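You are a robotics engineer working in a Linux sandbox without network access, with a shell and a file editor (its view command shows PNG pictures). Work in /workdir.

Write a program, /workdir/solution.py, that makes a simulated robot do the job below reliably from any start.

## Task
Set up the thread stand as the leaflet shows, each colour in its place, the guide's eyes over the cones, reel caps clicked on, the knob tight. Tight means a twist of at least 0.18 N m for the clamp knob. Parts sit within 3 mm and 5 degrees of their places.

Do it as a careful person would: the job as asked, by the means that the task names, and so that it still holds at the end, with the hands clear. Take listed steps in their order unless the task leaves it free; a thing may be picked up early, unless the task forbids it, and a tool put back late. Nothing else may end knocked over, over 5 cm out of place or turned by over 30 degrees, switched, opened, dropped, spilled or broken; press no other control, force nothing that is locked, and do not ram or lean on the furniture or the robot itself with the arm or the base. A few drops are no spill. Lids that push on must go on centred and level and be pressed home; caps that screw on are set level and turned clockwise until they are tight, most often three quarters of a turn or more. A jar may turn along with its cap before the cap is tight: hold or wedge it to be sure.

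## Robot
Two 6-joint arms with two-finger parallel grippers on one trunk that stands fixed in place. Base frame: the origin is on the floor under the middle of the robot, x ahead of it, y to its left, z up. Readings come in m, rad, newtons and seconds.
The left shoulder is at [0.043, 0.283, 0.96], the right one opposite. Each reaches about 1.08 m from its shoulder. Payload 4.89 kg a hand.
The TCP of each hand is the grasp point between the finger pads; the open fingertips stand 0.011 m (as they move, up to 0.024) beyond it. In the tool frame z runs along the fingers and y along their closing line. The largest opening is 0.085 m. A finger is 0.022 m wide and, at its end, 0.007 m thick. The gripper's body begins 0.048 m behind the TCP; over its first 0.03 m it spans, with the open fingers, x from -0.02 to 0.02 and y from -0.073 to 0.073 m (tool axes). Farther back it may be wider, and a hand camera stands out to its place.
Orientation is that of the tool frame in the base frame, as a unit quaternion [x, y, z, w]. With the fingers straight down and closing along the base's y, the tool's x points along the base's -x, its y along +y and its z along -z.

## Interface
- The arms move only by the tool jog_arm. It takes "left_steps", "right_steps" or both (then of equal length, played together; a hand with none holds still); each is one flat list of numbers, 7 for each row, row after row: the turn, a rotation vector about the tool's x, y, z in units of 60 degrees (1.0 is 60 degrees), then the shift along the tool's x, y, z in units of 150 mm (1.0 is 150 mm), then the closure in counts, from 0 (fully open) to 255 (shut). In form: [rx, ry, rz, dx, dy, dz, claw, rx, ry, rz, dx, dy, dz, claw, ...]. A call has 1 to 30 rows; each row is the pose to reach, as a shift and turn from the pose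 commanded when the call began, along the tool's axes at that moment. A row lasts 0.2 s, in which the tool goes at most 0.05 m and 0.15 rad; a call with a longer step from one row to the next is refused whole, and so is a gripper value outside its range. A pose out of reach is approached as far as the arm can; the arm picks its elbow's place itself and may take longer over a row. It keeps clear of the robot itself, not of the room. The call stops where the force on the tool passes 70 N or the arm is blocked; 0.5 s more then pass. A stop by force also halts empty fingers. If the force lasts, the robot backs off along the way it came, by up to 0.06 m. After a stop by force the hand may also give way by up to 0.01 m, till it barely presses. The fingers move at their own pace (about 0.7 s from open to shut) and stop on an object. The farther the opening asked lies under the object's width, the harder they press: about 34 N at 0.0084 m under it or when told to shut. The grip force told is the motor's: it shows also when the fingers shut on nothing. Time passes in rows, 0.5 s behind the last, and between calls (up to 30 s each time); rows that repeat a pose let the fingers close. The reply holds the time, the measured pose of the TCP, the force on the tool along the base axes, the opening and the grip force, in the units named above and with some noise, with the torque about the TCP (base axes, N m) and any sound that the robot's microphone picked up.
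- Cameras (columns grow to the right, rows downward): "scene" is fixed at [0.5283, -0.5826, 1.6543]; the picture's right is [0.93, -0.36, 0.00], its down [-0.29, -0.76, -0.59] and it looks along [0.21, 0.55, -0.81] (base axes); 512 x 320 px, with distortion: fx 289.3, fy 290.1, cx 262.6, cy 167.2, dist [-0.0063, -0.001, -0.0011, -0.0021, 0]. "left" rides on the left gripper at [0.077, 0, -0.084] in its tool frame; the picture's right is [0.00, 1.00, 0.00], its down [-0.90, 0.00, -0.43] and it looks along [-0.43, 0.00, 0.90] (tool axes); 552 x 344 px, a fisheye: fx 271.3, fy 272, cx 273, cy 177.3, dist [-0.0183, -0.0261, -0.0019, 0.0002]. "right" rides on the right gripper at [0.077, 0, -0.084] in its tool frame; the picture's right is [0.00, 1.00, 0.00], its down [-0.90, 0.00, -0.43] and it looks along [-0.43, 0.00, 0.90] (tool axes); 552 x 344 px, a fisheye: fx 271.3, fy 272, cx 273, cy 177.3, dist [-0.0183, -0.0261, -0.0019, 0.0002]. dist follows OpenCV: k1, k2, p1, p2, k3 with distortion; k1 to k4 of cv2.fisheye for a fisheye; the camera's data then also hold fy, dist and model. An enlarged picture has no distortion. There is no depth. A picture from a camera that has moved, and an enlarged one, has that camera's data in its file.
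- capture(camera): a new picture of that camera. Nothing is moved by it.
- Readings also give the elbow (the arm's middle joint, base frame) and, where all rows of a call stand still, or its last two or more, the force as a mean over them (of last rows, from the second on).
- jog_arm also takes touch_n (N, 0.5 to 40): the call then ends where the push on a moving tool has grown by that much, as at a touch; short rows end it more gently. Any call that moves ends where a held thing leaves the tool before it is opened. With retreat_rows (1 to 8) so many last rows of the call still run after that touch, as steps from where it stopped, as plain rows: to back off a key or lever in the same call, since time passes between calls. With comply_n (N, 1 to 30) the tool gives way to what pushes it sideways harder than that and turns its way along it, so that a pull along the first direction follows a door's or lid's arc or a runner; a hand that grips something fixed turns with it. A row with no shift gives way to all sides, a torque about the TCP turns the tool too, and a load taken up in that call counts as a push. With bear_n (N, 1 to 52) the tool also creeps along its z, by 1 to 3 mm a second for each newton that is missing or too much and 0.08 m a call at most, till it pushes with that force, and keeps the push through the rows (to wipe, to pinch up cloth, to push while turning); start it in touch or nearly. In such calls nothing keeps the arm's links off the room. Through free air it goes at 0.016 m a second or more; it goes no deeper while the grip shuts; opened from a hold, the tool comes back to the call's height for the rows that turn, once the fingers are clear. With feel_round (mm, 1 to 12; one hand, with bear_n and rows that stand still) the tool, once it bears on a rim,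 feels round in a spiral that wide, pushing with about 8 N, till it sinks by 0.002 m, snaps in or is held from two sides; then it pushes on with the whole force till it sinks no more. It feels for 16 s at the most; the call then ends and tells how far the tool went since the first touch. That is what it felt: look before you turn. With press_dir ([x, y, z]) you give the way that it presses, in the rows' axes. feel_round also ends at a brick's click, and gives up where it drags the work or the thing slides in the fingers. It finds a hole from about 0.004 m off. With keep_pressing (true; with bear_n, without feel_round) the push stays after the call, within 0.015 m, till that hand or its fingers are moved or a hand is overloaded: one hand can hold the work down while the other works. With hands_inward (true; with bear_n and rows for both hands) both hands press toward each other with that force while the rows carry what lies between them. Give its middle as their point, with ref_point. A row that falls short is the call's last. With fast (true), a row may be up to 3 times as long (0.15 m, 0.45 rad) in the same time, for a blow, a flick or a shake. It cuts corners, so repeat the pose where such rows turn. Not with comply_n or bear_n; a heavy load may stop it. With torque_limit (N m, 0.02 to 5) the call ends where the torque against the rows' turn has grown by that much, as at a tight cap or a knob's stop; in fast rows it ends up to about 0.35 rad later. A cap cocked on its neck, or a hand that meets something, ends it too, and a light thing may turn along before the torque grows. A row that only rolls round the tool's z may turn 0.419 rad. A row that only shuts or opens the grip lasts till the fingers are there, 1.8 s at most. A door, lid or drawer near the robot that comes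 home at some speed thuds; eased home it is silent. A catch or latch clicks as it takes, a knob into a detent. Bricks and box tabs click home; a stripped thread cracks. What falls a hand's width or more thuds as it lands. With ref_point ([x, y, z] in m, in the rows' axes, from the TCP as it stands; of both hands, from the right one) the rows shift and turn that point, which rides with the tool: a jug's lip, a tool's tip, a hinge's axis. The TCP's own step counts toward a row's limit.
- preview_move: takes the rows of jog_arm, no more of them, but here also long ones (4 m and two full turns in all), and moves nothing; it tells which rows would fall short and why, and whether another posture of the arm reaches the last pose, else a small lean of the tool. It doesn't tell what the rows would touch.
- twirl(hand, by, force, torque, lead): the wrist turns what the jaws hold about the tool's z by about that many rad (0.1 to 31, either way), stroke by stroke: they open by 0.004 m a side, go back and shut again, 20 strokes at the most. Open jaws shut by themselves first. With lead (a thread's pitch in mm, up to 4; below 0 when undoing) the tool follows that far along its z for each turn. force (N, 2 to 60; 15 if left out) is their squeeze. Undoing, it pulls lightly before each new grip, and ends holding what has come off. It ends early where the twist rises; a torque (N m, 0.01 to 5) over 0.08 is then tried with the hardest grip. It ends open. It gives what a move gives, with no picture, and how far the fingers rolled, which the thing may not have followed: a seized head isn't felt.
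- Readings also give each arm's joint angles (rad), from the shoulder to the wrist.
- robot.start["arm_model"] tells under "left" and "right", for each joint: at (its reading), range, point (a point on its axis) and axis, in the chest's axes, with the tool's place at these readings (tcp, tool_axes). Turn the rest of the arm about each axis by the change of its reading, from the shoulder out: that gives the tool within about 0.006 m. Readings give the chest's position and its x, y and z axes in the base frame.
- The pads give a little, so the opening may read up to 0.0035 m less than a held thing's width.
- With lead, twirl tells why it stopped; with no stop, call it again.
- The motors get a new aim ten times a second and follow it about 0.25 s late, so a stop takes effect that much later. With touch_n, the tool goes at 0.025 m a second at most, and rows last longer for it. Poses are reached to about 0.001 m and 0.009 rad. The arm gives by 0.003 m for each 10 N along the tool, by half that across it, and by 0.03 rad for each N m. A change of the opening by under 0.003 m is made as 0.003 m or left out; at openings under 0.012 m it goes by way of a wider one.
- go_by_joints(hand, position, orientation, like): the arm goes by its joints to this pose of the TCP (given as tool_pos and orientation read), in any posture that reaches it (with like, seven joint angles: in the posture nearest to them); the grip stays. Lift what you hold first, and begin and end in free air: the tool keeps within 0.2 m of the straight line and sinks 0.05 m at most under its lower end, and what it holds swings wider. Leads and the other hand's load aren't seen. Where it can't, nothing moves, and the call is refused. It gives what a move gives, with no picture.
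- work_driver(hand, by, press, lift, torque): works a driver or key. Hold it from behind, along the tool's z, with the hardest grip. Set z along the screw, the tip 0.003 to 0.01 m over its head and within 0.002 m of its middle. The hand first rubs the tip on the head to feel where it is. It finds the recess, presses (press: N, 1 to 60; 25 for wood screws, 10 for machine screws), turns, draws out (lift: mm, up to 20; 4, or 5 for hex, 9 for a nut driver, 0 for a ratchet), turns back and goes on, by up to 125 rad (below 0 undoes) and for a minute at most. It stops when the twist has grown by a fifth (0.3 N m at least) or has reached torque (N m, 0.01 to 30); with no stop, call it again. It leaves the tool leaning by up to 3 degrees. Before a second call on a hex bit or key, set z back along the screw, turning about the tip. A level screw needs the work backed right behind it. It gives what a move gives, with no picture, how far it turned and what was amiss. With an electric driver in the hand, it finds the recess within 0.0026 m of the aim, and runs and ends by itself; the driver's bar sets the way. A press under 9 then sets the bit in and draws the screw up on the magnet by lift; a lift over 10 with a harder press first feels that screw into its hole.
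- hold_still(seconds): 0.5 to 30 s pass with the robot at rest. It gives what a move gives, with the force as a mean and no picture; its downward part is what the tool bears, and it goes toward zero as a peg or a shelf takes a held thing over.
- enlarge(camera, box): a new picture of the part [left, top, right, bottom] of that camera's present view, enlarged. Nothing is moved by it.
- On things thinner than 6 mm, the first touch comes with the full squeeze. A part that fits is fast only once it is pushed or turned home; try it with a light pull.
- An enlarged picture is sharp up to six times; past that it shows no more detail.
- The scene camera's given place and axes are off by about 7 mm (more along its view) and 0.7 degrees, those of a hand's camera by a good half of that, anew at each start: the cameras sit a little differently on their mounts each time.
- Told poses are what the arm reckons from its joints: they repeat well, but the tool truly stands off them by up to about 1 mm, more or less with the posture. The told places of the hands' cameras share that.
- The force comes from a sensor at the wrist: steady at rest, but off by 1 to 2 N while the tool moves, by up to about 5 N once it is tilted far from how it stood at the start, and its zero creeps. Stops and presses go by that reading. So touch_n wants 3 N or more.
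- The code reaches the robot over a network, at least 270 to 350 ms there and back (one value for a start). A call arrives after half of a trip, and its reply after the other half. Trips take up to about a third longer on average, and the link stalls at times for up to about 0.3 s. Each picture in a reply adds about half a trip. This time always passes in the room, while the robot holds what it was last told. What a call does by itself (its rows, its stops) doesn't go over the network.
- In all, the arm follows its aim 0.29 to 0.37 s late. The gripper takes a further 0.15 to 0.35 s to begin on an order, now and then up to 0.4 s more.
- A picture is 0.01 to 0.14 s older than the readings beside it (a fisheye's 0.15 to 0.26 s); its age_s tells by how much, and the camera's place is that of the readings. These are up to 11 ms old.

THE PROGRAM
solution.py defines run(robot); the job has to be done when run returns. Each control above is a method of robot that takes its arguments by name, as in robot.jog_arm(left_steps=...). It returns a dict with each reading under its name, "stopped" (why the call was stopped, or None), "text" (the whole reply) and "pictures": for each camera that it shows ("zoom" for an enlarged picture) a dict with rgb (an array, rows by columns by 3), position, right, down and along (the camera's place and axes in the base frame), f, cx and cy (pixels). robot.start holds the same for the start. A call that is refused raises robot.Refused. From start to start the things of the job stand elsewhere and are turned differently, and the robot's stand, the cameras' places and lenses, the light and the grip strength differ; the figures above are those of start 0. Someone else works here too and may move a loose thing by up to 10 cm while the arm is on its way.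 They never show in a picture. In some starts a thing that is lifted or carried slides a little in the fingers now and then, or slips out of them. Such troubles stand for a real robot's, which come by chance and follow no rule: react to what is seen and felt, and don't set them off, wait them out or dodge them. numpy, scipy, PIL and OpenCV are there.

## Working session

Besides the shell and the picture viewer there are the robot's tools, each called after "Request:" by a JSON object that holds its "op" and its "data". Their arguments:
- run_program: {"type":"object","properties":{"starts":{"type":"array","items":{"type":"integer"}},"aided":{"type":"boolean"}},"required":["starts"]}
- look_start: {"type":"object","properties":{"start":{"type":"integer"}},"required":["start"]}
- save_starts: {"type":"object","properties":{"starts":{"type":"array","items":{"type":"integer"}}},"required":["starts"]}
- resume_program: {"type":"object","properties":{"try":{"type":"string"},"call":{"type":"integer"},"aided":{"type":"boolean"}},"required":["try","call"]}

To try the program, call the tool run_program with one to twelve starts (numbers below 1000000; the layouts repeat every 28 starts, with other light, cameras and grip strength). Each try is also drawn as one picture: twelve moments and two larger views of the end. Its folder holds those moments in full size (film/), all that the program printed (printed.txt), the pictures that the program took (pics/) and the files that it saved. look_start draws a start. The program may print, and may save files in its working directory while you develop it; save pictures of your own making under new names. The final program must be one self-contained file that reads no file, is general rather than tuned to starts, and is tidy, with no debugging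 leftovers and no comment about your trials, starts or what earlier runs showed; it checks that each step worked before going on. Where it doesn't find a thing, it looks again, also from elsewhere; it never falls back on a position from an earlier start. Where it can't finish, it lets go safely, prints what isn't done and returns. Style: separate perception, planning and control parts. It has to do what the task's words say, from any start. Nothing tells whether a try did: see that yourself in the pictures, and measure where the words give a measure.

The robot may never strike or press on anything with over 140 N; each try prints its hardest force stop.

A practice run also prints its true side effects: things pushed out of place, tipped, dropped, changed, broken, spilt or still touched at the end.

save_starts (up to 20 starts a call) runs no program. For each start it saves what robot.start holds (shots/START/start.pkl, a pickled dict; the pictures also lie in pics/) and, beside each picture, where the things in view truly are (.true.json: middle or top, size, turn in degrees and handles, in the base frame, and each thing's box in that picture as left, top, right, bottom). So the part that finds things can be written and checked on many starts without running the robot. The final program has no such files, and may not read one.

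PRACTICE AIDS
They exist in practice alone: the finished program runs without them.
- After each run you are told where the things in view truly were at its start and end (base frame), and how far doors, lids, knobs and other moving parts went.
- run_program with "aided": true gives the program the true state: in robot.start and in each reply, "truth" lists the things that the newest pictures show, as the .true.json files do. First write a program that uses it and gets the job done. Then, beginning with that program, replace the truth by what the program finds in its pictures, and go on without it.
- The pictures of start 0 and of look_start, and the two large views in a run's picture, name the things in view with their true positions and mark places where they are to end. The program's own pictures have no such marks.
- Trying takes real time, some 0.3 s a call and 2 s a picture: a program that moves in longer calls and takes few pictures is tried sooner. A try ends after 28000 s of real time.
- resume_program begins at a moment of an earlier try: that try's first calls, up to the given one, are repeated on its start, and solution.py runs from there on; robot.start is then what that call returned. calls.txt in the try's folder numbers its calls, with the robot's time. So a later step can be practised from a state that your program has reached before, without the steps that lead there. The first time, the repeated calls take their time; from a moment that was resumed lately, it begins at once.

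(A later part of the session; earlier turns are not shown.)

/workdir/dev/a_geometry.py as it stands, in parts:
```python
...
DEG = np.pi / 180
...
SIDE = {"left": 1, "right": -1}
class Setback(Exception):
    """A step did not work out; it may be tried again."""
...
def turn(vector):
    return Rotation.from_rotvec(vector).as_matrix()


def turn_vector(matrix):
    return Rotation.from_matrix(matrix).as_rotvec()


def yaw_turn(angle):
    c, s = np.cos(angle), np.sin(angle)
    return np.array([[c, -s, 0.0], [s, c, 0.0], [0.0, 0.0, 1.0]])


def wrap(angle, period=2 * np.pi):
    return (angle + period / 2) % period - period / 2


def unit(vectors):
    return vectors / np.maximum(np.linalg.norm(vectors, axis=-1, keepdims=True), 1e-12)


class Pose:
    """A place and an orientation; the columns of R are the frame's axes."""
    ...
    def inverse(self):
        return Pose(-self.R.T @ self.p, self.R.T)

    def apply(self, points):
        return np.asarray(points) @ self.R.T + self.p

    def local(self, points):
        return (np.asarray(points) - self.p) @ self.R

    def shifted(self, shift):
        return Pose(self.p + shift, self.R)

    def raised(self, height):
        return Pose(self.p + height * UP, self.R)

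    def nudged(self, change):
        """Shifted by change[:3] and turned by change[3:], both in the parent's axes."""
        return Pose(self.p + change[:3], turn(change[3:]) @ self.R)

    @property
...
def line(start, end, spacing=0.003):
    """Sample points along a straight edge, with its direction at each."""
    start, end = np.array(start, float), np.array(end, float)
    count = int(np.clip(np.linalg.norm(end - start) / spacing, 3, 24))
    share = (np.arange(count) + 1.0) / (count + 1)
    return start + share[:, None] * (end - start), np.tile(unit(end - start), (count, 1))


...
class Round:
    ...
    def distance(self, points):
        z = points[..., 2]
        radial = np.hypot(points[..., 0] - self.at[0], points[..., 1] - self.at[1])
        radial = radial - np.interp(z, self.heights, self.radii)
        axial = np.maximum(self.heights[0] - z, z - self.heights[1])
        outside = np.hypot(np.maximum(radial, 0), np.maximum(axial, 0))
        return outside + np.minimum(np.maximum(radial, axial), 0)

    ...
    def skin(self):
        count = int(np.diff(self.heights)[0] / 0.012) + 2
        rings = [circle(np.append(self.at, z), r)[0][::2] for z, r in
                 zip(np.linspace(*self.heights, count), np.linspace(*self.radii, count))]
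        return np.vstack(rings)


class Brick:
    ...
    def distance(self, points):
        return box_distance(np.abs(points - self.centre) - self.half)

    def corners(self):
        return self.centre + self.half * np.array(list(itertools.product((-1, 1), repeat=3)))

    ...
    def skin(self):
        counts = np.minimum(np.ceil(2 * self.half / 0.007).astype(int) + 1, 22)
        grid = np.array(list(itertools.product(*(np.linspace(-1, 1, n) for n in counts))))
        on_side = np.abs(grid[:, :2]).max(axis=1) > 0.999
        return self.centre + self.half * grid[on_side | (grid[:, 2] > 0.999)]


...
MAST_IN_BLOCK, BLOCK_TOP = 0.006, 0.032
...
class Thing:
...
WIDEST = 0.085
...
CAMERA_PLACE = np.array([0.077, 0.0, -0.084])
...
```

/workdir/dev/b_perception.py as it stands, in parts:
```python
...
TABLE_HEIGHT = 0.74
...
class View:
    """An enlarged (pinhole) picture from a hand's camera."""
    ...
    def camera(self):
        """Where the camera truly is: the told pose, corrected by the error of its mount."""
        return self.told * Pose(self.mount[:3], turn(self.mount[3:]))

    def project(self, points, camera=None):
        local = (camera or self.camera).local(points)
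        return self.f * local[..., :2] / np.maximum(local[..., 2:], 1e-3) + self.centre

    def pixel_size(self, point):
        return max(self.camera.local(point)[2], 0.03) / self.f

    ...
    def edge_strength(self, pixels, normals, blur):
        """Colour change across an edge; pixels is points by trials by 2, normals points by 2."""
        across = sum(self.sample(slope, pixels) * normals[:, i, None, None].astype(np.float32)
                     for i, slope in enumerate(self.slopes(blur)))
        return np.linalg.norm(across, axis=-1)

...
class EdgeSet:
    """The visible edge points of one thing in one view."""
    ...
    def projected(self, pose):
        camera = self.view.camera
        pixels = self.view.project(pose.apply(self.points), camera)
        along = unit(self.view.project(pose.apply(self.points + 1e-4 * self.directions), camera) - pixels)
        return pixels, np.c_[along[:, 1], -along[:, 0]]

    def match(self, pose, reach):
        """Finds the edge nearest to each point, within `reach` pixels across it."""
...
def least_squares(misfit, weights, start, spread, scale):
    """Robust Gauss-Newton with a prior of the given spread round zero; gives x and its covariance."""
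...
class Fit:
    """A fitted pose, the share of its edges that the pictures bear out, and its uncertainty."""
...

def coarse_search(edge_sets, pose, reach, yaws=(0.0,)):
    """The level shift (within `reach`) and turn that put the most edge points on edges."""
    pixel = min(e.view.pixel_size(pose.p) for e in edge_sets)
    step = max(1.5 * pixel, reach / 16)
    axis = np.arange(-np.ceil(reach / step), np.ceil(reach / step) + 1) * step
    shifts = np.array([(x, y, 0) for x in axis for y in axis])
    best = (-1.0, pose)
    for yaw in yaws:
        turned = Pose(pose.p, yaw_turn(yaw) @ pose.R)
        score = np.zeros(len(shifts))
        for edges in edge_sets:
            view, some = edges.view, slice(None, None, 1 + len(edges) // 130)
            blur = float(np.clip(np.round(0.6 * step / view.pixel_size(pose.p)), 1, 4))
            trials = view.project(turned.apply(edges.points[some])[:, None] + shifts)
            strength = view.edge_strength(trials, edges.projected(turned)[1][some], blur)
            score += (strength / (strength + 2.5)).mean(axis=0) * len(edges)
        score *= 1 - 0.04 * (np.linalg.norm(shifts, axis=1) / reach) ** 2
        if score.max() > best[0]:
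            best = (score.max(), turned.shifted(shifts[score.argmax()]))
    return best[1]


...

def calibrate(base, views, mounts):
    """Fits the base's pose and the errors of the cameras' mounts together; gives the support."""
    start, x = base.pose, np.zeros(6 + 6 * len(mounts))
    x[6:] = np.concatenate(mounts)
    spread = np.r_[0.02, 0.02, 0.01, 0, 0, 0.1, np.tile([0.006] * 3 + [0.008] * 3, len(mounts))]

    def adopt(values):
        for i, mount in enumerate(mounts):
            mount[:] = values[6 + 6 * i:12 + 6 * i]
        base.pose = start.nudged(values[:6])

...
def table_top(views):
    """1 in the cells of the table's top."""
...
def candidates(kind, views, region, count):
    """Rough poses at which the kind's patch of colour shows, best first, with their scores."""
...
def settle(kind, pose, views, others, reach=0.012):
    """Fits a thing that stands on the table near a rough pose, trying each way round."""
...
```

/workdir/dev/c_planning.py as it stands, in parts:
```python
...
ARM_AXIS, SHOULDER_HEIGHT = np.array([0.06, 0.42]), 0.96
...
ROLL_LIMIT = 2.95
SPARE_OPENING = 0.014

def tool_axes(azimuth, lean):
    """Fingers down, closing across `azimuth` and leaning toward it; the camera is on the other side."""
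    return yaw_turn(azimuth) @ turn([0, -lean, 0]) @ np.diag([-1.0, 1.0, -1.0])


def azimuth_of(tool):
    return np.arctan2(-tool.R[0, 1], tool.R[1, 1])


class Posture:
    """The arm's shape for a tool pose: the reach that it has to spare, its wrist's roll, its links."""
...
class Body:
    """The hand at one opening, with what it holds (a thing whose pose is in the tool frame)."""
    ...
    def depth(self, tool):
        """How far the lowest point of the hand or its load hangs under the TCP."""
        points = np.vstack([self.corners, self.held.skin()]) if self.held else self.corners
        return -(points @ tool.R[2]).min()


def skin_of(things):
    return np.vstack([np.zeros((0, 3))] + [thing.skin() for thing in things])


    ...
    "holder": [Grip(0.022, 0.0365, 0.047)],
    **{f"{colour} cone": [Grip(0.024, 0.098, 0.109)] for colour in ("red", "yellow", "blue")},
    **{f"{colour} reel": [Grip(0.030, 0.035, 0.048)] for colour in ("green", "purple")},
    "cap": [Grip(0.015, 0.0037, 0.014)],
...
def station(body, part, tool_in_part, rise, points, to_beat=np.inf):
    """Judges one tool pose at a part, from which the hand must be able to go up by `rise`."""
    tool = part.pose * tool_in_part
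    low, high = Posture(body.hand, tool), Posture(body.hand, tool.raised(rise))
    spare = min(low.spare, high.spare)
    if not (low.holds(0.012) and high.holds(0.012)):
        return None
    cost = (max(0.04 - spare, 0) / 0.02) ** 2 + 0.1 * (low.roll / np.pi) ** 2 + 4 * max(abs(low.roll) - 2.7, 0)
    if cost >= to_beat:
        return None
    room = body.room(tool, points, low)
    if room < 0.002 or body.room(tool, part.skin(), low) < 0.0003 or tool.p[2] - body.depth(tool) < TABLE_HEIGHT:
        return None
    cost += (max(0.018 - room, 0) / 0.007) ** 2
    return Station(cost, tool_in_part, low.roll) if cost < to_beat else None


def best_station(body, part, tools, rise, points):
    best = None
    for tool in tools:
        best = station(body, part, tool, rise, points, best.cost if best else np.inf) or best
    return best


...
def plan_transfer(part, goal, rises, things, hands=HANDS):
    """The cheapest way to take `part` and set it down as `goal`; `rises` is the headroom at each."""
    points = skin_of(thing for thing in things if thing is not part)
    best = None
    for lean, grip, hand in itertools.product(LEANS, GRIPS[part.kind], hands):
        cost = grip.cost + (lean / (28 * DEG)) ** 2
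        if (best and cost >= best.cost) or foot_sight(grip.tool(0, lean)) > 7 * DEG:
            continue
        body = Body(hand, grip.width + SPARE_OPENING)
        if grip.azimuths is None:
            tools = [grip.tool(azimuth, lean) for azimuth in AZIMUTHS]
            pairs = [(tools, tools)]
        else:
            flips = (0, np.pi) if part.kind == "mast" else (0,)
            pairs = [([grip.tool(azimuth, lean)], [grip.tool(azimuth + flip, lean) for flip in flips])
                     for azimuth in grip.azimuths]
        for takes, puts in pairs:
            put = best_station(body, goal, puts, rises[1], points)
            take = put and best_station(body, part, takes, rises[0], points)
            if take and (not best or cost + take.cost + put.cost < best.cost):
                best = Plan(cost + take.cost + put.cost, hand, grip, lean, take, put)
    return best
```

```bash
cd /workdir && python - <<'EOF'
s=open('dev/b_perception.py').read()
a=s.index('def coarse_search('); b=s.index('def calibrate(')
s=s[:a]+'''def coarse_search(edge_sets, pose, frame, reach, yaws):
    """The shift in the frame's xy plane and the turn about its z that put most edge points on edges."""
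    pixel = min(e.view.pixel_size(pose.p) for e in edge_sets)
    step = max(1.5 * pixel, reach / 16)
    axis = np.arange(-np.ceil(reach / step), np.ceil(reach / step) + 1) * step
    shifts = np.array([(x, y, 0) for x in axis for y in axis]) @ frame.R.T
    best = (-1.0, pose)
    for yaw in yaws:
        turned = pose.nudged([0, 0, 0, 0, 0, yaw], frame)
        score = np.zeros(len(shifts))
        for edges in edge_sets:
            view, some = edges.view, slice(None, None, 1 + len(edges) // 130)
            blur = float(np.clip(np.round(0.6 * step / view.pixel_size(pose.p)), 1, 4))
            trials = view.project(turned.apply(edges.points[some])[:, None] + shifts)
            strength = view.edge_strength(trials, edges.projected(turned)[1][some], blur)
            score += (strength / (strength + 2.5)).mean(axis=0) * len(edges)
        score *= 1 - 0.04 * (np.linalg.norm(shifts, axis=1) / reach) ** 2 - 0.04 * (yaw / (max(yaws) or 1)) ** 2
        if score.max() > best[0]:
            best = (score.max(), turned.shifted(shifts[score.argmax()]))
    return best[1]


def fit_pose(thing, views, others, spread, reach=0.0, yaws=(0.0,), frame=None):
    """Fits a thing's edges to the views.

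    `spread` is the prior for its shifts along and turns about the axes of `frame` (0: fixed), by
    default a level one at its foot. With `reach`, a coarse search over that far and over `yaws` comes first.
    """
    def edges_at(pose):
        trial = Thing(thing.kind, pose)
        sets = [EdgeSet(view, trial, [t for t in others if t is not thing]) for view in views]
        return [edges for edges in sets if len(edges) >= 6]

    start, spread, frame = thing.pose, np.array(spread, float), frame or Pose(thing.pose.p)
    edge_sets = edges_at(start)
    if reach and edge_sets:
        start = coarse_search(edge_sets, start, frame, reach, yaws)
        edge_sets = edges_at(start)
    if not edge_sets:
        return Fit(start)
    change = np.zeros(6)

    def misfit(x):
        return np.concatenate([edges.misfit(start.nudged(x, frame)) for edges in edge_sets])

    for pixels in (7, 4, 3, 2.5):
        for edges in edge_sets:
            edges.match(start.nudged(change, frame), pixels)
        found = np.concatenate([edges.found for edges in edge_sets])
        change, covariance = least_squares(misfit, found, change, spread, 0.6 * pixels)
    support = (found * (np.abs(misfit(change)) < 1.5)).mean()
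    return Fit(start.nudged(change, frame), support, len(found), np.sqrt(np.diag(covariance)))


'''+s[b:]
s=s.replace("base.pose = start.nudged(values[:6])","base.pose = start.nudged(values[:6], Pose(start.p))")
s+='''

EXPECTED = {"leaflet": 1, "base": 1, "block": 1, "guide": 1, "red cone": 1, "yellow cone": 1, "blue cone": 1,
            "green reel": 1, "purple reel": 1, "holder": 3, "cushion": 1, "knob": 1, "cap": 2}


def overlaps(thing, others):
    return any(other.distance(thing.skin()).min() < -0.004 or thing.distance(other.skin()).min() < -0.004
               for other in others if np.linalg.norm(other.pose.p - thing.pose.p) < 0.3)


def find(kind, count, views, known, region):
    """Up to `count` things of that kind on the table, apart from the known things."""
    ranked = []
    for pose, score in candidates(kind, views, region, 12 if kind == "leaflet" else count + 3):
        fit = settle(kind, pose, views, known, 0.03 if kind == "leaflet" else 0.012)
        if fit.support > (0.45 if kind in ("block", "cushion") else 0.62) and score > 0.25:
            ranked.append((fit.support + 0.5 * score, Thing(kind, fit.pose)))
    found = []
    for _, thing in sorted(ranked, key=lambda pair: -pair[0]):
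        if len(found) < count and not overlaps(thing, known + found):
            found.append(thing)
    return found


def locate_mast(block, views, others):
    """The mast that stands in the block; its own edges tell which way round it is."""
    fits = [fit_pose(Thing("mast", block.pose * Pose([0, 0, MAST_IN_BLOCK], yaw_turn(way))), views, others,
                     [0.002, 0.002, 0.001, 0.005, 0.005, 0.03], 0.004) for way in (0, np.pi / 2)]
    return fits[1] if fits[1].support > fits[0].support + 0.08 else fits[0]


def locate_held(held, view, others):
    """Fits the thing between the fingers; it may have slid along the pads and swung about their line."""
    pads = view.tool * Pose([0, 0, 0.015], turn([np.pi / 2, 0, 0]))
    thing = Thing(held.kind, view.tool * held.pose)
    spread = [0.002, 0.002, 0.0006, 0.008, 0.008, 0.04]
    near = fit_pose(thing, [view], others, spread, frame=pads)
    far = fit_pose(thing, [view], others, spread, 0.008, np.arange(-6, 7) * 2 * DEG, pads)
    return far if far.support > near.support + 0.08 else near
'''
open('dev/b_perception.py','w').write(s)
s=open('dev/a_geometry.py').read()
s=s.replace('''    def nudged(self, change):
        """Shifted by change[:3] and turned by change[3:], both in the parent's axes."""
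        return Pose(self.p + change[:3], turn(change[3:]) @ self.R)
''','''    def nudged(self, change, frame):
        """Shifted by change[:3] along the frame's axes and turned by change[3:] about them."""
        return frame * Pose(change[:3], turn(change[3:])) * frame.inverse() * self
''')
open('dev/a_geometry.py','w').write(s)
s=open('dev/c_planning.py').read()
s=s.replace('''    room = body.room(tool, points, low)
    if room < 0.002 or body.room(tool, part.skin(), low) < 0.0003 or tool.p[2] - body.depth(tool) < TABLE_HEIGHT:
        return None
''','''    lowest = tool.p[2] - body.depth(tool)
    room = body.room(tool, points[points[:, 2] > lowest - 0.001], low)
    if room < 0.002 or body.room(tool, part.skin(), low) < 0.0003 or lowest < TABLE_HEIGHT:
        return None
''')
s=s.replace('''        body = Body(hand, grip.width + SPARE_OPENING)
''','''        taking, putting = (Body(hand, grip.width + spare) for spare in (SPARE_TO_TAKE, SPARE_TO_LEAVE))
''').replace("best_station(body, goal","best_station(putting, goal").replace("put and best_station(body,","put and best_station(taking,")
s=s.replace("SPARE_OPENING = 0.014","SPARE_TO_TAKE, SPARE_TO_LEAVE = 0.016, 0.008  # how much wider than a part the fingers open")
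s+='''

def glide(start, goal, pace=0.045, spin=None):
    """Poses along a straight way, a row apart. The tool turns about the vertical by `spin` in all."""
    if spin is None:
        spin = wrap(azimuth_of(goal) - azimuth_of(start))
    rest = turn_vector(yaw_turn(-spin) @ goal.R @ start.R.T)
    angle = np.hypot(spin, np.linalg.norm(rest)) if abs(rest[2]) < 0.02 else abs(spin) + np.linalg.norm(rest)
    count = int(np.ceil(max(np.linalg.norm(goal.p - start.p) / pace, angle / 0.135, 1e-6)))
    return [Pose(start.p + share * (goal.p - start.p), yaw_turn(share * spin) @ turn(share * rest) @ start.R)
            for share in np.arange(1, count + 1) / count]


def within_reach(hand, tool, spare=0.008):
    """The pose, drawn back toward the shoulder as far as the arm needs."""
    inward = unit(np.array([ARM_AXIS[0], SIDE[hand] * ARM_AXIS[1], tool.p[2]]) - tool.p)
    for _ in range(6):
        missing = spare - Posture(hand, tool).spare
        if missing <= 0:
            break
        tool = tool.shifted((missing + 0.001) * inward)
    return tool


def route_margin(body, start, poses, points):
    """By how much a way keeps the gap that it should: a small one straight over its ends, else a wide one."""
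    ends = [(end, min(0.5 * body.room(end, points), 0.004)) for end in (start, poses[-1])]
    margin, last, roll = np.inf, start, Posture(body.hand, start).roll
    for pose in poses:
        for tool in glide(last, pose, 0.016):
            posture = Posture(body.hand, tool)
            if posture.spare < 0.002 or abs(posture.roll) > ROLL_LIMIT + 0.07 or abs(posture.roll - roll) > 1:
                return -np.inf
            wanted = min([0.022] + [gap + 0.5 * np.linalg.norm((tool.p - end.p)[:2])
                                    + 0.1 * np.linalg.norm(tool.R - end.R) for end, gap in ends])
            margin, roll = min(margin, body.room(tool, points, posture) - wanted), posture.roll
        last = pose
    return margin


def plan_route(body, start, goal, things, headroom):
    """A way up, across and down again; across, nothing hangs lower than `headroom` over the table."""
    points = skin_of(things)
    lowest = TABLE_HEIGHT + headroom + max(body.depth(start), body.depth(goal))
    short = wrap(azimuth_of(goal) - azimuth_of(start))
    best = (-0.012, None)
    for extra in (0, 0.03, 0.06, 0.1, 0.14, 0.19):
        over_start, over_goal = (end.raised(max(lowest + extra - end.p[2], 0)) for end in (start, goal))
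        for spin in (short, short - np.copysign(2 * np.pi, short)):
            legs = (glide(start, over_start, 0.03) + [over_start] + glide(over_start, over_goal, 0.042, spin)
                    + [over_goal] + glide(over_goal, goal, 0.03))
            poses = [within_reach(body.hand, pose) for pose in legs]
            margin = route_margin(body, start, poses, points)
            if margin >= 0:
                return poses
            if margin > best[0]:
                best = (margin, poses)
    if best[1] is None:
        raise Setback("there is no free way for the hand")
    return best[1]


def viewpoint(target, distance, azimuth, lean):
    """The tool pose from which the camera has `target` in the middle of what the hand leaves free."""
    axes = tool_axes(azimuth, lean)
    sight = np.array([-np.sin(16 * DEG), 0, np.cos(16 * DEG)])
    return Pose(target - axes @ (CAMERA_PLACE + distance * sight), axes)
'''
open('dev/c_planning.py','w').write(s)
EOF
cat > dev/d_control.py <<'EOF'


# ======================================================================================
# Control
# ======================================================================================

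WIDE, MEDIUM = (103, 0, 443, 340), (143, 0, 403, 260)  # parts of a hand camera's picture


class Arm:
    """One arm with its gripper and camera. Rows count from the commanded pose, so that is kept track of."""

    def __init__(self, robot, hand):
        self.robot, self.hand = robot, hand
        self.reply = robot.start
        self.aim = self.tool
        self.claw = 0
        self.mount = np.zeros(6)
        self.held = None

    def reading(self, name):
        return np.array(self.reply[f"{self.hand}_{name}"], float)

    @property
    def tool(self):
        return Pose(self.reading("tool_pos"), Rotation.from_quat(self.reading("orientation")).as_matrix())

    @property
    def opening(self):
        return float(self.reading("opening"))

    @property
    def body(self):
        return Body(self.hand, max(self.opening, WIDEST * (1 - self.claw / 255)), self.held)

    def set_opening(self, opening):
        """Takes effect with the next rows."""
        self.claw = float(np.clip(255 * (1 - opening / WIDEST), 0, 255))

    def rows(self, poses):
        steps = []
        for pose in poses:
            step = self.aim.inverse() * pose
            steps += [*turn_vector(step.R) / (60 * DEG), *step.p / 0.15, self.claw]
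        return {f"{self.hand}_steps": [float(value) for value in steps]}

    def take_reply(self, reply, asked, free):
        """Notes a reply. In free air the aim is drawn toward the measured pose, so that it cannot drift."""
        self.reply = reply
        error = asked.inverse() * self.tool
        astray = np.linalg.norm(error.p) > 0.002 or np.linalg.norm(turn_vector(error.R)) > 0.015
        share = 1.0 if reply["stopped"] or (free and astray) else 0.15 * free
        self.aim = asked * Pose(share * error.p, turn(share * turn_vector(error.R)))

    def follow(self, poses, free=True, **options):
        """Goes through the poses, a row each; tells why the arm stopped, if it did."""
        rows, last = [], self.aim
        for pose in poses:
            rows += glide(last, pose, 0.049)
            last = pose
        while rows:
            turned = [np.linalg.norm(turn_vector(self.aim.R.T @ row.R)) > 2.9 for row in rows[:28]]
            count = turned.index(True) if any(turned) else len(turned)
            part, rows = rows[:count], rows[count:]
            self.take_reply(self.robot.jog_arm(**self.rows(part), **options), part[-1], free)
            note("  jog", self.hand, len(part), options, self.reply["stopped"], "p", self.tool.p, "off", 1000 * (self.tool.p - part[-1].p), "F", self.reading("contact_force"), "M", self.reading("moment"), "open %.4f" % self.opening, self.reply.get("sound", ""))  # DEV
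            if self.reply["stopped"]:
                return self.reply["stopped"]
        return None

    def move(self, poses):
        """Goes along a way through free air and comes to rest."""
        stopped = self.follow(poses + poses[-1:])
        if stopped:
            raise Setback(f"the {self.hand} arm was stopped: {stopped}")

    def grip(self, opening):
        """Opens or shuts the fingers where the hand stands."""
        self.set_opening(opening)
        self.follow([self.aim], free=False)

    def feel_to(self, goal, force=4.0, pace=0.005):
        """Goes toward the goal till something is touched; tells whether it was."""
        return bool(self.follow(glide(self.aim, goal, pace), free=False, touch_n=force))

    def look(self, box=WIDE):
        picture = self.robot.enlarge(camera=self.hand, box=list(box))["pictures"]["zoom"]
        view = View(picture, self.tool, self.opening, self.mount)
        keep_view(self, view)  # DEV
        return view
EOF
cat > dev/x_debug.py <<'EOF'


import pickle, time
np.set_printoptions(precision=4, suppress=True, linewidth=250)
LOG = open("log.txt", "w")
VIEWS = []
def note(*a):
    print(*a, file=LOG, flush=True)
def say(*a):
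    print(*a); note(*a)
def keep_view(arm, view):
    VIEWS.append(dict(hand=arm.hand, tool=(view.tool.p, view.tool.R), opening=view.opening, mount=arm.mount.copy(), told=view.told.p,
                      held=arm.held and (arm.held.kind, arm.held.pose.p, arm.held.pose.R),
                      things=[(t.kind, t.pose.p, t.pose.R) for t in JOB[0].things]))
    note("  view", len(VIEWS) - 1, "t", arm.reply.get("t"))
    pickle.dump(VIEWS, open("views.pkl", "wb"))
JOB = []
def mm(v): return np.round(1000 * np.asarray(v), 1)
def show(fit, ref):
    d = ref.inverse() * fit.pose
    return "sup %.2f n %d shift %s turn %s doubt %s" % (fit.support, fit.count, mm(fit.pose.p - ref.p), np.round(turn_vector(fit.pose.R @ ref.R.T) / DEG, 1), mm(fit.doubt))
EOF
cat > dev/build.sh <<'EOF'
#!/bin/bash
# build.sh [final]: joins the parts into solution.py
cd /workdir/dev
if [ "$1" = final ]; then cat [a-e]_*.py | grep -v '# DEV$' > ../solution.py; else cat [a-e]_*.py x_debug.py $1 > ../solution.py; fi
python -m py_compile ../solution.py && wc -l ../solution.py
EOF
chmod +x dev/build.sh; grep -o '"text".*' -m1 runs/009_start0/printed.txt | head -3; head -c 2500 runs/009_start0/printed.txt; head -c 1500 runs/007_start0/printed.txt
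```

```text
move [0.82, 0.05, 0.95] None [0.8197, 0.0502, 0.9498] [0.293, 0.939, 0.0, 0.679, 1.616, 1.571, 0.293]
[0.8197, 0.0506, 0.95] [0.001, 1.0, -0.001, 0.0] [0.293, 0.937, 0.0, 0.684, 1.621, 1.569, 0.293]
[0.8198, 0.0515, 0.9501] [0.001, 1.0, -0.001, 0.0] [0.291, 0.937, 0.0, 0.684, 1.621, 1.569, 0.291]
[0.8198, 0.0515, 0.9502] [0.001, 1.0, -0.001, 0.0] [0.291, 0.937, 0.0, 0.684, 1.621, 1.571, 0.291]
[0.8198, 0.0514, 0.9502] [0.001, 1.0, -0.001, 0.0] [0.291, 0.937, 0.0, 0.684, 1.621, 1.571, 0.291]
[0.8198, 0.0515, 0.9502] [0.001, 1.0, -0.001, 0.0] [0.291, 0.937, 0.0, 0.684, 1.621, 1.571, 0.291]
[0.8202, 0.0522, 0.9501] [0.001, 1.0, -0.001, 0.0] [0.291, 0.935, 0.0, 0.686, 1.621, 1.569, 0.29]
[0.8202, 0.0522, 0.9501] [0.001, 1.0, -0.001, 0.0] [0.291, 0.935, 0.0, 0.686, 1.621, 1.571, 0.29]
[0.8202, 0.0522, 0.9501] [0.001, 1.0, -0.001, 0.0] [0.291, 0.935, 0.0, 0.686, 1.621, 1.571, 0.29]
[0.8205, 0.0532, 0.95] [0.001, 1.0, -0.001, 0.0] [0.29, 0.935, 0.0, 0.686, 1.621, 1.569, 0.288]
[0.8205, 0.0532, 0.95] [0.001, 1.0, -0.001, 0.0] [0.29, 0.935, 0.0, 0.686, 1.621, 1.571, 0.288]
[0.8205, 0.0532, 0.95] [0.001, 1.0, -0.001, 0.0] [0.29, 0.935, 0.0, 0.686, 1.621, 1.571, 0.288]
[0.8202, 0.0543, 0.9504] [0.0, 1.0, -0.001, 0.0] [0.288, 0.932, 0.0, 0.693, 1.625, 1.569, 0.288]
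[0.8202, 0.0541, 0.9501] [0.001, 1.0, -0.001, 0.0] [0.29, 0.932, 0.0, 0.691, 1.625, 1.571, 0.288]
[0.8202, 0.0541, 0.9502] [0.001, 1.0, -0.001, 0.0] [0.288, 0.932, 0.0, 0.691, 1.625, 1.569, 0.288]
[0.8191, 0.0545, 0.9502] [0.001, 1.0, -0.001, 0.0] [0.288, 0.929, 0.0, 0.698, 1.628, 1.571, 0.288]
[0.8191, 0.0544, 0.9501] [0.001, 1.0, -0.001, 0.0] [0.288, 0.929, 0.0, 0.698, 1.628, 1.571, 0.288]
[0.8187, 0.0534, 0.9503] [0.001, 1.0, 0.0, 0.0] [0.29, 0.929, 0.0, 0.698, 1.627, 1.571, 0.29]
[0.8188, 0.0535, 0.9503] [0.001, 1.0, -0.001, 0.0] [0.29, 0.929, 0.0, 0.698, 1.628, 1.569, 0.29]
[0.8179, 0.0536, 0.9502] [0.001, 1.0, -0.001, 0.0] [0.29, 0.925, 0.0, 0.705, 1.63, 1.571, 0.29]
[0.8179, 0.0536, 0.9502] [0.001, 1.0, -0.001, 0.0] [0.29, 0.925, 0.0, 0.705, 1.63, 1.571, 0.29]
[0.8179, 0.0536, 0.9502] [0.001, 1.0, -0.001, 0.0] [0.29, 0.925, 0.0, 0.705, 1.63, 1.569, 0.29]
[0.817, 0.0542, 0.9501] [0.001, 1.0, 0.0, 0.0] [0.29, 0.922, 0.0, 0.712, 1.634, 1.571, 0.29]
[0.8171, 0.0541, 0.9503] [0.001, 1.0, -0.001, 0.0] [0.29, 0.922, 0.0, 0.712, 1.634, 1.571, 0.29]
[0.8171, 0.0542, 0.9503] [0.001, 1.0, -0.001, 0.0] [0.29, 0.922, 0.0, 0.712, 1.634, 1.571, 0.29]
move [np.float64(0.8638720000000001), np.float64(0.03848), 0.85] move [0.78025 0.034   1.01049] None [0.7804, 0.0342, 1.0108] [0.326, 0.834, 0.0, 0.719, 1.55, 1.571, 0.326]
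Traceback (most recent call last):
  File "solution.py", line 42, in run
    view('left',yaw,pitch,dist,0.16)
    ~~~~^^^^^^^^^^^^^^^^^^^^^^^^^^^^
  File "solution.py", line 40, in view
    x.zoom(h,[273-w,177-48-w,273+w,177-48+w])
    ~~~~~~^^^^^^^^^^^^^^^^^^^^^^^^^^^^^^^^^^^
  File "solution.py", line 18, in zoom
    r=s.r.enlarge(camera=c,box=[int(b) for b in box]); return r['pictures']['zoom']
Refused: -1 is not a number from 0 to 344
```

```bash
cd /workdir && cat > dev/e_job.py <<'EOF'


# ======================================================================================
# The job
# ======================================================================================

OVER_PARTS, OVER_MAST = 0.13, 0.25  # heights over the table that clear the loose parts, and the mast
HOVER = 0.008
MAST_FOOT = PLATE_TOP


@dataclass(eq=False)
class Step:
    """One part's place on the base, and the height at which its foot meets what it goes onto."""
    kind: str
    seat: tuple
    entry: float
    part: Thing = None


def assembly_steps(cones, reels):
    """The leaflet's steps in their order."""
    return ([Step("mast", (*SOCKET, MAST_FOOT), SOCKET_TOP)]
            + [Step("holder", (*pin, PLATE_TOP), CONE_PIN_TOP) for pin in CONE_PINS]
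            + [Step(f"{colour} cone", (*pin, PLATE_TOP + 0.004), CONE_PIN_TOP) for colour, pin in zip(cones, CONE_PINS)]
            + [Step(f"{colour} reel", (*pin, PLATE_TOP), REEL_PIN_TOP) for colour, pin in zip(reels, REEL_PINS)]
            + [Step("cap", (*pin, PLATE_TOP + 0.055), REEL_PIN_TOP) for pin in REEL_PINS]
            + [Step("cushion", (*RING, PLATE_TOP), RING_TOP),
               Step("guide", (*SOCKET, MAST_FOOT + MAST_SHOULDER), MAST_FOOT + MAST_LENGTH),
               Step("knob", (*SOCKET, MAST_FOOT + MAST_SHOULDER + 0.014), MAST_FOOT + MAST_LENGTH)])


class Job:
    def __init__(self, robot):
        self.arms = {hand: Arm(robot, hand) for hand in HANDS}
        self.things = []
        self.mounted = []
        self.busy = None
        JOB.append(self)  # DEV

    def one(self, kind):
        return next(thing for thing in self.things if thing.kind == kind)

    def travel(self, arm, goal, headroom=OVER_MAST, ignore=None):
        things = [thing for thing in self.things if thing is not ignore]
        arm.move(plan_route(arm.body, arm.aim, goal, things, headroom))

    def park(self, arm):
        self.travel(arm, Pose([0.42, SIDE[arm.hand] * 0.5, 1.12], tool_axes(0, 0)))

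    def engage(self, hand):
        """Gives that arm, after the other one has got out of its way."""
        if self.busy not in (None, hand):
            self.park(self.arms[self.busy])
        self.busy = hand
        return self.arms[hand]

    def overview(self):
        views = []
        for hand in sorted(HANDS, key=lambda hand: hand != self.busy):
            arm = self.engage(hand)
            axes = tool_axes(0, 14 * DEG)
            for aside in (0.14, 0.42):
                self.travel(arm, Pose([0.56, SIDE[hand] * aside, 1.25] - axes @ CAMERA_PLACE, axes))
                views.append(arm.look())
        return views

    def survey(self):
        views = self.overview()
        region = table_top(views)
        mounts = [arm.mount for arm in self.arms.values()]
        pose, _ = next(candidates("base", views, region, 1))
        ways = [Thing("base", Pose(pose.p, yaw_turn(way) @ pose.R)) for way in (0, np.pi)]
        base = max(ways, key=lambda base: sum(
            fit_pose(base, [view], [], [0.01, 0.01, 0.01, 0.01, 0.01, 0.03], 0.022, np.arange(-2, 3) * 1.5 * DEG).support
            for view in views))
        note("rough", calibrate(base, views, mounts), base.pose.p, base.pose.yaw / DEG)  # DEV
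        self.take_stock(base, views, region)
        for hand in HANDS[::-1]:
            arm = self.engage(hand)
            for azimuth, lean in ((-140, -25), (-60, 15), (20, 15), (100, -25)):
                for distance in (0.34, 0.38, 0.42, 0.46):
                    goal = within_reach(hand, viewpoint(base.pose.p, distance, SIDE[hand] * azimuth * DEG, lean * DEG))
                    if arm.body.room(goal, skin_of(self.things)) > 0.04:
                        break
                self.travel(arm, goal)
                views.append(arm.look(MEDIUM))
        say("calibrated %.2f" % calibrate(base, views, mounts), base.pose.p, "%.1f" % (base.pose.yaw / DEG), mm(mounts[0]), mm(mounts[1]))  # DEV
        self.take_stock(base, views[:4], region)

    def take_stock(self, base, views, region):
        self.things = [base]
        for kind, count in EXPECTED.items():
            if kind != "base":
                self.things += find(kind, count, views, self.things, region)
            if kind == "block":
                self.things.append(Thing("mast", locate_mast(self.one("block"), views, self.things).pose))
        for t in self.things: note("   ", t.kind, t.pose.p, "%.0f" % (t.pose.yaw / DEG))  # DEV

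    def move_base(self, pose):
        base = self.one("base")
        shift = pose * base.pose.inverse()
        for thing in [base] + self.mounted:
            thing.pose = shift * thing.pose

    def take(self, arm, part, plan):
        arm.set_opening(plan.grip.width + SPARE_TO_TAKE)
        over = BOUNDS[part.kind].corners()[:, 2].max() - plan.grip.floor + 0.02
        self.travel(arm, within_reach(arm.hand, (part.pose * plan.take.tool).raised(over)))
        view = arm.look(MEDIUM)
        if part.kind == "mast":
            fit = fit_pose(part, [view], self.things, [0.003, 0.003, 0.001, 0.005, 0.005, 0.03], 0.006)
        else:
            fit = fit_pose(part, [view], self.things, LYING_FLAT[:5] + [0.05 * (part.kind == "guide")], 0.008)
        note("take", part.kind, show(fit, part.pose))  # DEV
        part.pose = fit.pose
        goal = part.pose * plan.take.tool
        arm.move(glide(arm.aim, within_reach(arm.hand, goal.raised(over - 0.012))))
        if arm.feel_to(goal):
            raise Setback("touched on the way down")
        arm.grip(0)
        in_hand = arm.tool.inverse() * part.pose
        in_hand = in_hand.shifted([0, -in_hand.apply([plan.grip.offset, 0, plan.grip.crossing])[1], 0])
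        arm.held = Thing(part.kind, in_hand)
        self.things.remove(part)
        arm.follow(glide(arm.aim, arm.aim.raised(0.04 if part.kind == "mast" else 0.02), 0.01))
        if abs(arm.opening - plan.grip.width) > 0.005:
            raise Setback("missed")

    def put(self, arm, step, part, plan):
        base = self.one("base")
        seat = base.pose * Pose(step.seat)
        rise = step.entry - step.seat[2]
        self.travel(arm, (seat * plan.put.tool).raised(rise + HOVER + 0.006), OVER_PARTS)
        view = arm.look()
        fit = locate_held(arm.held, view, self.things)
        note("held", part.kind, show(fit, view.tool * arm.held.pose), "in tool", mm((view.tool.inverse() * fit.pose).p - arm.held.pose.p))  # DEV
        arm.held.pose = view.tool.inverse() * fit.pose
        held = Thing(part.kind, fit.pose)
        fit = fit_pose(base, [view], self.things + [held], [0.001, 0.001, 0.0007, 0, 0, 0.004])
        note("base", show(fit, base.pose))  # DEV
        self.move_base(fit.pose)
        seat = base.pose * Pose(step.seat)
        if part.kind in ("guide", "knob"):
            mast = self.one("mast")
            fit = fit_pose(mast, [view], self.things + [held], [0.0005, 0.0005, 0.0005, 0.015, 0.015, 0.02])
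            note("mast", show(fit, mast.pose), "top", mm(fit.pose.apply([0, 0, 0.2]) - mast.pose.apply([0, 0, 0.2])))  # DEV
        yaw = held.pose.yaw
        if plan.grip.azimuths:
            yaw = seat.yaw + (np.pi if abs(wrap(yaw - seat.yaw)) > np.pi / 2 else 0)
        seat = Pose(seat.p, yaw_turn(yaw))
        goal = seat * arm.held.pose.inverse()
        arm.move(glide(arm.aim, goal.raised(rise + 0.004), 0.01))
        touched = arm.feel_to(goal.raised(-0.012 if part.kind == "mast" else -0.005), 5.0)
        foot = base.pose.local((arm.tool * arm.held.pose).p)
        say(part.kind, plan.hand, round(plan.lean / DEG), "touched", touched, "foot-seat", mm(foot - step.seat), "F", arm.reading("contact_force"), "open %.4f" % arm.opening)  # DEV
        if foot[2] > step.seat[2] + 0.004:
            down = arm.aim.R.T @ -UP
            arm.follow([arm.aim] * 4, free=False, bear_n=15 if part.kind == "cap" else 10, feel_round=4, press_dir=[float(v) for v in down])
            arm.aim = arm.tool
            foot = base.pose.local((arm.tool * arm.held.pose).p)
            say("   felt: foot-seat", mm(foot - step.seat), "F", arm.reading("contact_force"))  # DEV
            note(arm.reply["text"])  # DEV
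        if part.kind == "knob":
            return
        touched = arm.feel_to(arm.aim.raised(-0.015), 22.0 if part.kind == "cap" else 10, 0.002)
        foot = base.pose.local((arm.tool * arm.held.pose).p)
        say("   pressed", touched, "foot-seat", mm(foot - step.seat), "F", arm.reading("contact_force"), [l for l in arm.reply["text"].split("\n") if "ound" in l or "click" in l])  # DEV
        note(arm.reply["text"])  # DEV
        arm.grip(plan.grip.width + SPARE_TO_LEAVE)
        arm.aim = arm.tool
        arm.held = None
        part.pose = seat
        self.things.append(part)
        self.mounted.append(part)
        over = BOUNDS[part.kind].corners()[:, 2].max() - plan.grip.floor + 0.02
        arm.move([within_reach(arm.hand, pose) for pose in glide(arm.aim, goal.raised(over), 0.015)])
        view = arm.look()
        fit = fit_pose(part, [view], self.things, [0.001, 0.001, 0.004, 0.02, 0.02, 0.02 * bool(plan.grip.azimuths)])
        note("check", show(fit, seat))  # DEV

    def carry_out(self, step):
        base = self.one("base")
        goal = Thing(step.kind, base.pose * Pose(step.seat))
        part = min((t for t in self.things if t.kind == step.kind and t not in self.mounted), key=lambda t: t.pose.p[0])
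        plan = plan_transfer(part, goal, (0.04, step.entry - step.seat[2] + HOVER + 0.008), self.things)
        if not plan:
            raise Setback("no plan")
        note("==", step.kind, plan.hand, plan.lean / DEG, plan.cost, plan.grip)  # DEV
        arm = self.engage(plan.hand)
        self.take(arm, part, plan)
        self.put(arm, step, part, plan)


def run(robot):
    job = Job(robot)
    job.survey()
    for step in assembly_steps(("red", "yellow", "blue"), ("green", "purple")):
        job.carry_out(step)
EOF
dev/build.sh
```

```text
1275 ../solution.py
```

Request:
{"op": "run_program", "data": {"starts": [0,2]}}

```text
start 0: the program crashed; ended at 554 s after 221 calls; force stops 0; side effects: none; picture: runs/012_start0/film.png
truly, at the start (base frame, m): thread stand base middle [0.8, 0.034, 0.782], turned -86.0 degrees; cone holder middle [0.802, 0.322, 0.765], turned -60.0 degrees; cone holder middle [0.643, 0.265, 0.765], turned -168.0 degrees; cone holder middle [0.682, 0.366, 0.765], turned -71.0 degrees; red overlock cone middle [0.836, 0.478, 0.796], turned 150.0 degrees; yellow overlock cone middle [0.711, 0.474, 0.796], turned -37.0 degrees; blue overlock cone middle [0.968, 0.331, 0.796], turned 147.0 degrees; green cotton reel middle [0.892, -0.436, 0.767], turned 107.0 degrees; purple cotton reel middle [0.861, -0.333, 0.767], turned 36.0 degrees; pin cushion middle [0.712, -0.306, 0.758], turned -17.0 degrees; guide mast middle [0.848, -0.189, 0.849], turned -104.0 degrees; thread guide middle [0.645, 0.037, 0.747], turned -86.0 degrees; reel cap middle [0.699, -0.418, 0.748], turned 113.0 degrees; reel cap middle [0.851, -0.277, 0.748], turned 162.0 degrees; clamp knob middle [0.944, -0.088, 0.752], turned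 -18.0 degrees
truly, at the end (base frame, m): thread stand base middle [0.801, 0.036, 0.782], turned -86.0 degrees; cone holder middle [0.815, -0.054, 0.779], turned -78.0 degrees; cone holder middle [0.802, 0.126, 0.779], turned 178.0 degrees; cone holder middle [0.808, 0.036, 0.779], turned 144.0 degrees; red overlock cone middle [0.801, 0.126, 0.814], turned 124.0 degrees; yellow overlock cone middle [0.807, 0.036, 0.814], turned -63.0 degrees; blue overlock cone middle [0.814, -0.053, 0.814], turned 121.0 degrees; green cotton reel middle [0.741, 0.131, 0.781], turned 91.0 degrees; purple cotton reel middle [0.745, 0.076, 0.781], turned 41.0 degrees; pin cushion middle [0.758, -0.054, 0.772], turned -13.0 degrees; guide mast middle [0.859, 0.04, 0.857], turned -86.0 degrees; thread guide middle [0.836, 0.038, 0.941], turned -85.0 degrees; reel cap middle [0.742, 0.131, 0.817], turned 118.0 degrees; reel cap middle [0.746, 0.076, 0.817], turned 96.0 degrees; clamp knob middle [0.944, -0.088, 0.752], turned -18.0 degrees
one left 0 touched True foot-seat [-0.1  0.7  3.4] F [0.8 0.4 0.5] open 0.0241
   pressed True foot-seat [-0.   0.7  3.3] F [0.2 0.5 0.8] []
yellow cone left 10 touched True foot-seat [0.2 1.1 1.6] F [1.6 0.6 0.8] open 0.0235
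   pressed True foot-seat [0.5 0.9 1.6] F [0.6 0.3 1.7] []
blue cone left 10 touched True foot-seat [0.5 1.8 2.8] F [0.2 0.1 0.4] open 0.0235
   pressed True foot-seat [0.5 1.6 2.8] F [ 1.5 -0.6  0.7] []
green reel right 5 touched True foot-seat [ 0.4  0.7 -0.8] F [ 0.7 -0.7  1. ] open 0.0300
   pressed True foot-seat [ 0.4  0.7 -0.8] F [ 0.3 -1.   0.9] []
purple reel right 0 touched True foot-seat [ 0.3 -1.   2.4] F [-0.6 -0.6  0.7] open 0.0297
   pressed True foot-seat [ 0.2 -0.9  2.4] F [-0.2 -0.4  0.9] []
cap right 0 touched True foot-seat [-0.2  2.1  6.6] F [ 0.5 -0.9  0.2] open 0.0148
   felt: foot-seat [ 0.3  3.3 -3. ] F [ 1.3 -1.3  1.4]
   pressed True foot-seat [ 0.2  3.3 -3. ] F [ 0.  -1.5  1.3] []
cap right 0 touched True foot-seat [0.1 1.6 5.8] F [ 1.8 -1.3  0.3] open 0.0148
   felt: foot-seat [ 0.2  3.5 -3. ] F [ 0.5 -1.7  1.7]
   pressed True foot-seat [ 0.2  3.6 -2.9] F [ 0.4 -0.8  1.4] []
cushion right 15 touched True foot-seat [-0.7  0.6  0.9] F [-0.5 -1.9  0.6] open 0.0400
   pressed True foot-seat [-0.7  0.7  0.7] F [-0.5 -2.1  1.1] []
guide left 20 touched True foot-seat [-0.7 -0.2 13.6] F [ 0.7 -0.6  0.7] open 0.0179
   felt: foot-seat [-0.4  2.5 -0. ] F [ 0.3 -0.3  0.9]
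   pressed True foot-seat [-0.7  2.5 -0.1] F [ 0.3 -0.4  0.7] []
Traceback (most recent call last):
  File "solution.py", line 1254, in run
    job.carry_out(step)
    ~~~~~~~~~~~~~^^^^^^
  File "solution.py", line 1246, in carry_out
    self.take(arm, part, plan)
    ~~~~~~~~~^^^^^^^^^^^^^^^^^
  File "solution.py", line 1164, in take
    self.travel(arm, within_reach(arm.hand, (part.pose * plan.take.tool).raised(over)))
    ~~~~~~~~~~~^^^^^^^^^^^^^^^^^^^^^^^^^^^^^^^^^^^^^^^^^^^^^^^^^^^^^^^^^^^^^^^^^^^^^^^^
  File "solution.py", line 1101, in travel
    arm.move(plan_route(arm.body, arm.aim, goal, things, headroom))
             ~~~~~~~~~~^^^^^^^^^^^^^^^^^^^^^^^^^^^^^^^^^^^^^^^^^^^
  File "solution.py", line 957, in plan_route
    raise Setback("there is no free way for the hand")
<run_path>.Setback: there is no free way for the hand

start 2: the program crashed; ended at 195 s after 63 calls; force stops 0; side effects: stand mast is still touched; picture: runs/012_start2/film.png
truly, at the start (base frame, m): thread stand base middle [0.763, 0.014, 0.782], turned 89.0 degrees; cone holder middle [0.705, 0.211, 0.765], turned -135.0 degrees; cone holder middle [0.905, 0.229, 0.765], turned -68.0 degrees; cone holder middle [0.696, 0.352, 0.765], turned 123.0 degrees; red overlock cone middle [0.838, 0.442, 0.796], turned 156.0 degrees; yellow overlock cone middle [0.962, 0.052, 0.796], turned 18.0 degrees; blue overlock cone middle [1.008, 0.245, 0.796], turned 133.0 degrees; green cotton reel middle [0.912, -0.094, 0.767], turned -107.0 degrees; purple cotton reel middle [0.959, -0.18, 0.767], turned -93.0 degrees; pin cushion middle [0.949, -0.435, 0.758], turned 96.0 degrees; guide mast middle [0.867, -0.276, 0.849], turned -100.0 degrees; thread guide middle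 [0.612, -0.034, 0.747], turned 94.0 degrees; reel cap middle [0.888, -0.405, 0.748], turned 154.0 degrees; reel cap middle [0.787, -0.214, 0.748], turned -114.0 degrees; clamp knob middle [0.741, -0.313, 0.752], turned 16.0 degrees; mast block middle [0.867, -0.276, 0.756], turned -100.0 degrees
truly, at the end (base frame, m): thread stand base middle [0.762, 0.014, 0.782], turned 89.0 degrees; cone holder middle [0.705, 0.214, 0.765], turned -135.0 degrees; cone holder middle [0.905, 0.229, 0.765], turned -68.0 degrees; cone holder middle [0.752, -0.076, 0.779], turned 88.0 degrees; red overlock cone middle [0.838, 0.442, 0.796], turned 156.0 degrees; yellow overlock cone middle [0.962, 0.052, 0.796], turned 18.0 degrees; blue overlock cone middle [1.008, 0.245, 0.796], turned 133.0 degrees; purple cotton reel middle [0.959, -0.18, 0.767], turned -93.0 degrees; pin cushion middle [0.949, -0.435, 0.758], turned 96.0 degrees; guide mast middle [0.707, 0.118, 0.793], turned -36.0 degrees; thread guide middle [0.612, -0.034, 0.747], turned 94.0 degrees; reel cap middle [0.888, -0.405, 0.748], turned 154.0 degrees; reel cap middle [0.787, -0.214, 0.748], turned -114.0 degrees; clamp knob middle [0.741, -0.313, 0.752], turned 16.0 degrees
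calibrated 0.84 [0.7618 0.0147 0.7408] 88.9 [ 1.8 -1.3  9.8 -6.5  3.3 -5.4] [-7.7  3.8  2.  -3.1  1.7 -1.1]
mast right 0 touched True foot-seat [-1.2  0.2 28.2] F [-0.7  0.6  1.5] open 0.0099
   felt: foot-seat [ 0.3 -0.1 26. ] F [-0.6  0.3  7.6]
   pressed True foot-seat [ 1.  -0.9 25. ] F [ 0.  -0.1 -0.2] []
holder left 0 touched True foot-seat [ 0.9  0.2 35. ] F [-2.7  0.  -0.4] open 0.0216
   felt: foot-seat [ 0.   1.5 -0.7] F [0.4 0.5 1.3]
   pressed True foot-seat [ 0.1  1.2 -0.6] F [0.3 0.7 0.6] []
Traceback (most recent call last):
  File "solution.py", line 1254, in run
    job.carry_out(step)
    ~~~~~~~~~~~~~^^^^^^
  File "solution.py", line 1246, in carry_out
    self.take(arm, part, plan)
    ~~~~~~~~~^^^^^^^^^^^^^^^^^
  File "solution.py", line 1175, in take
    raise Setback("touched on the way down")
<run_path>.Setback: touched on the way down
```

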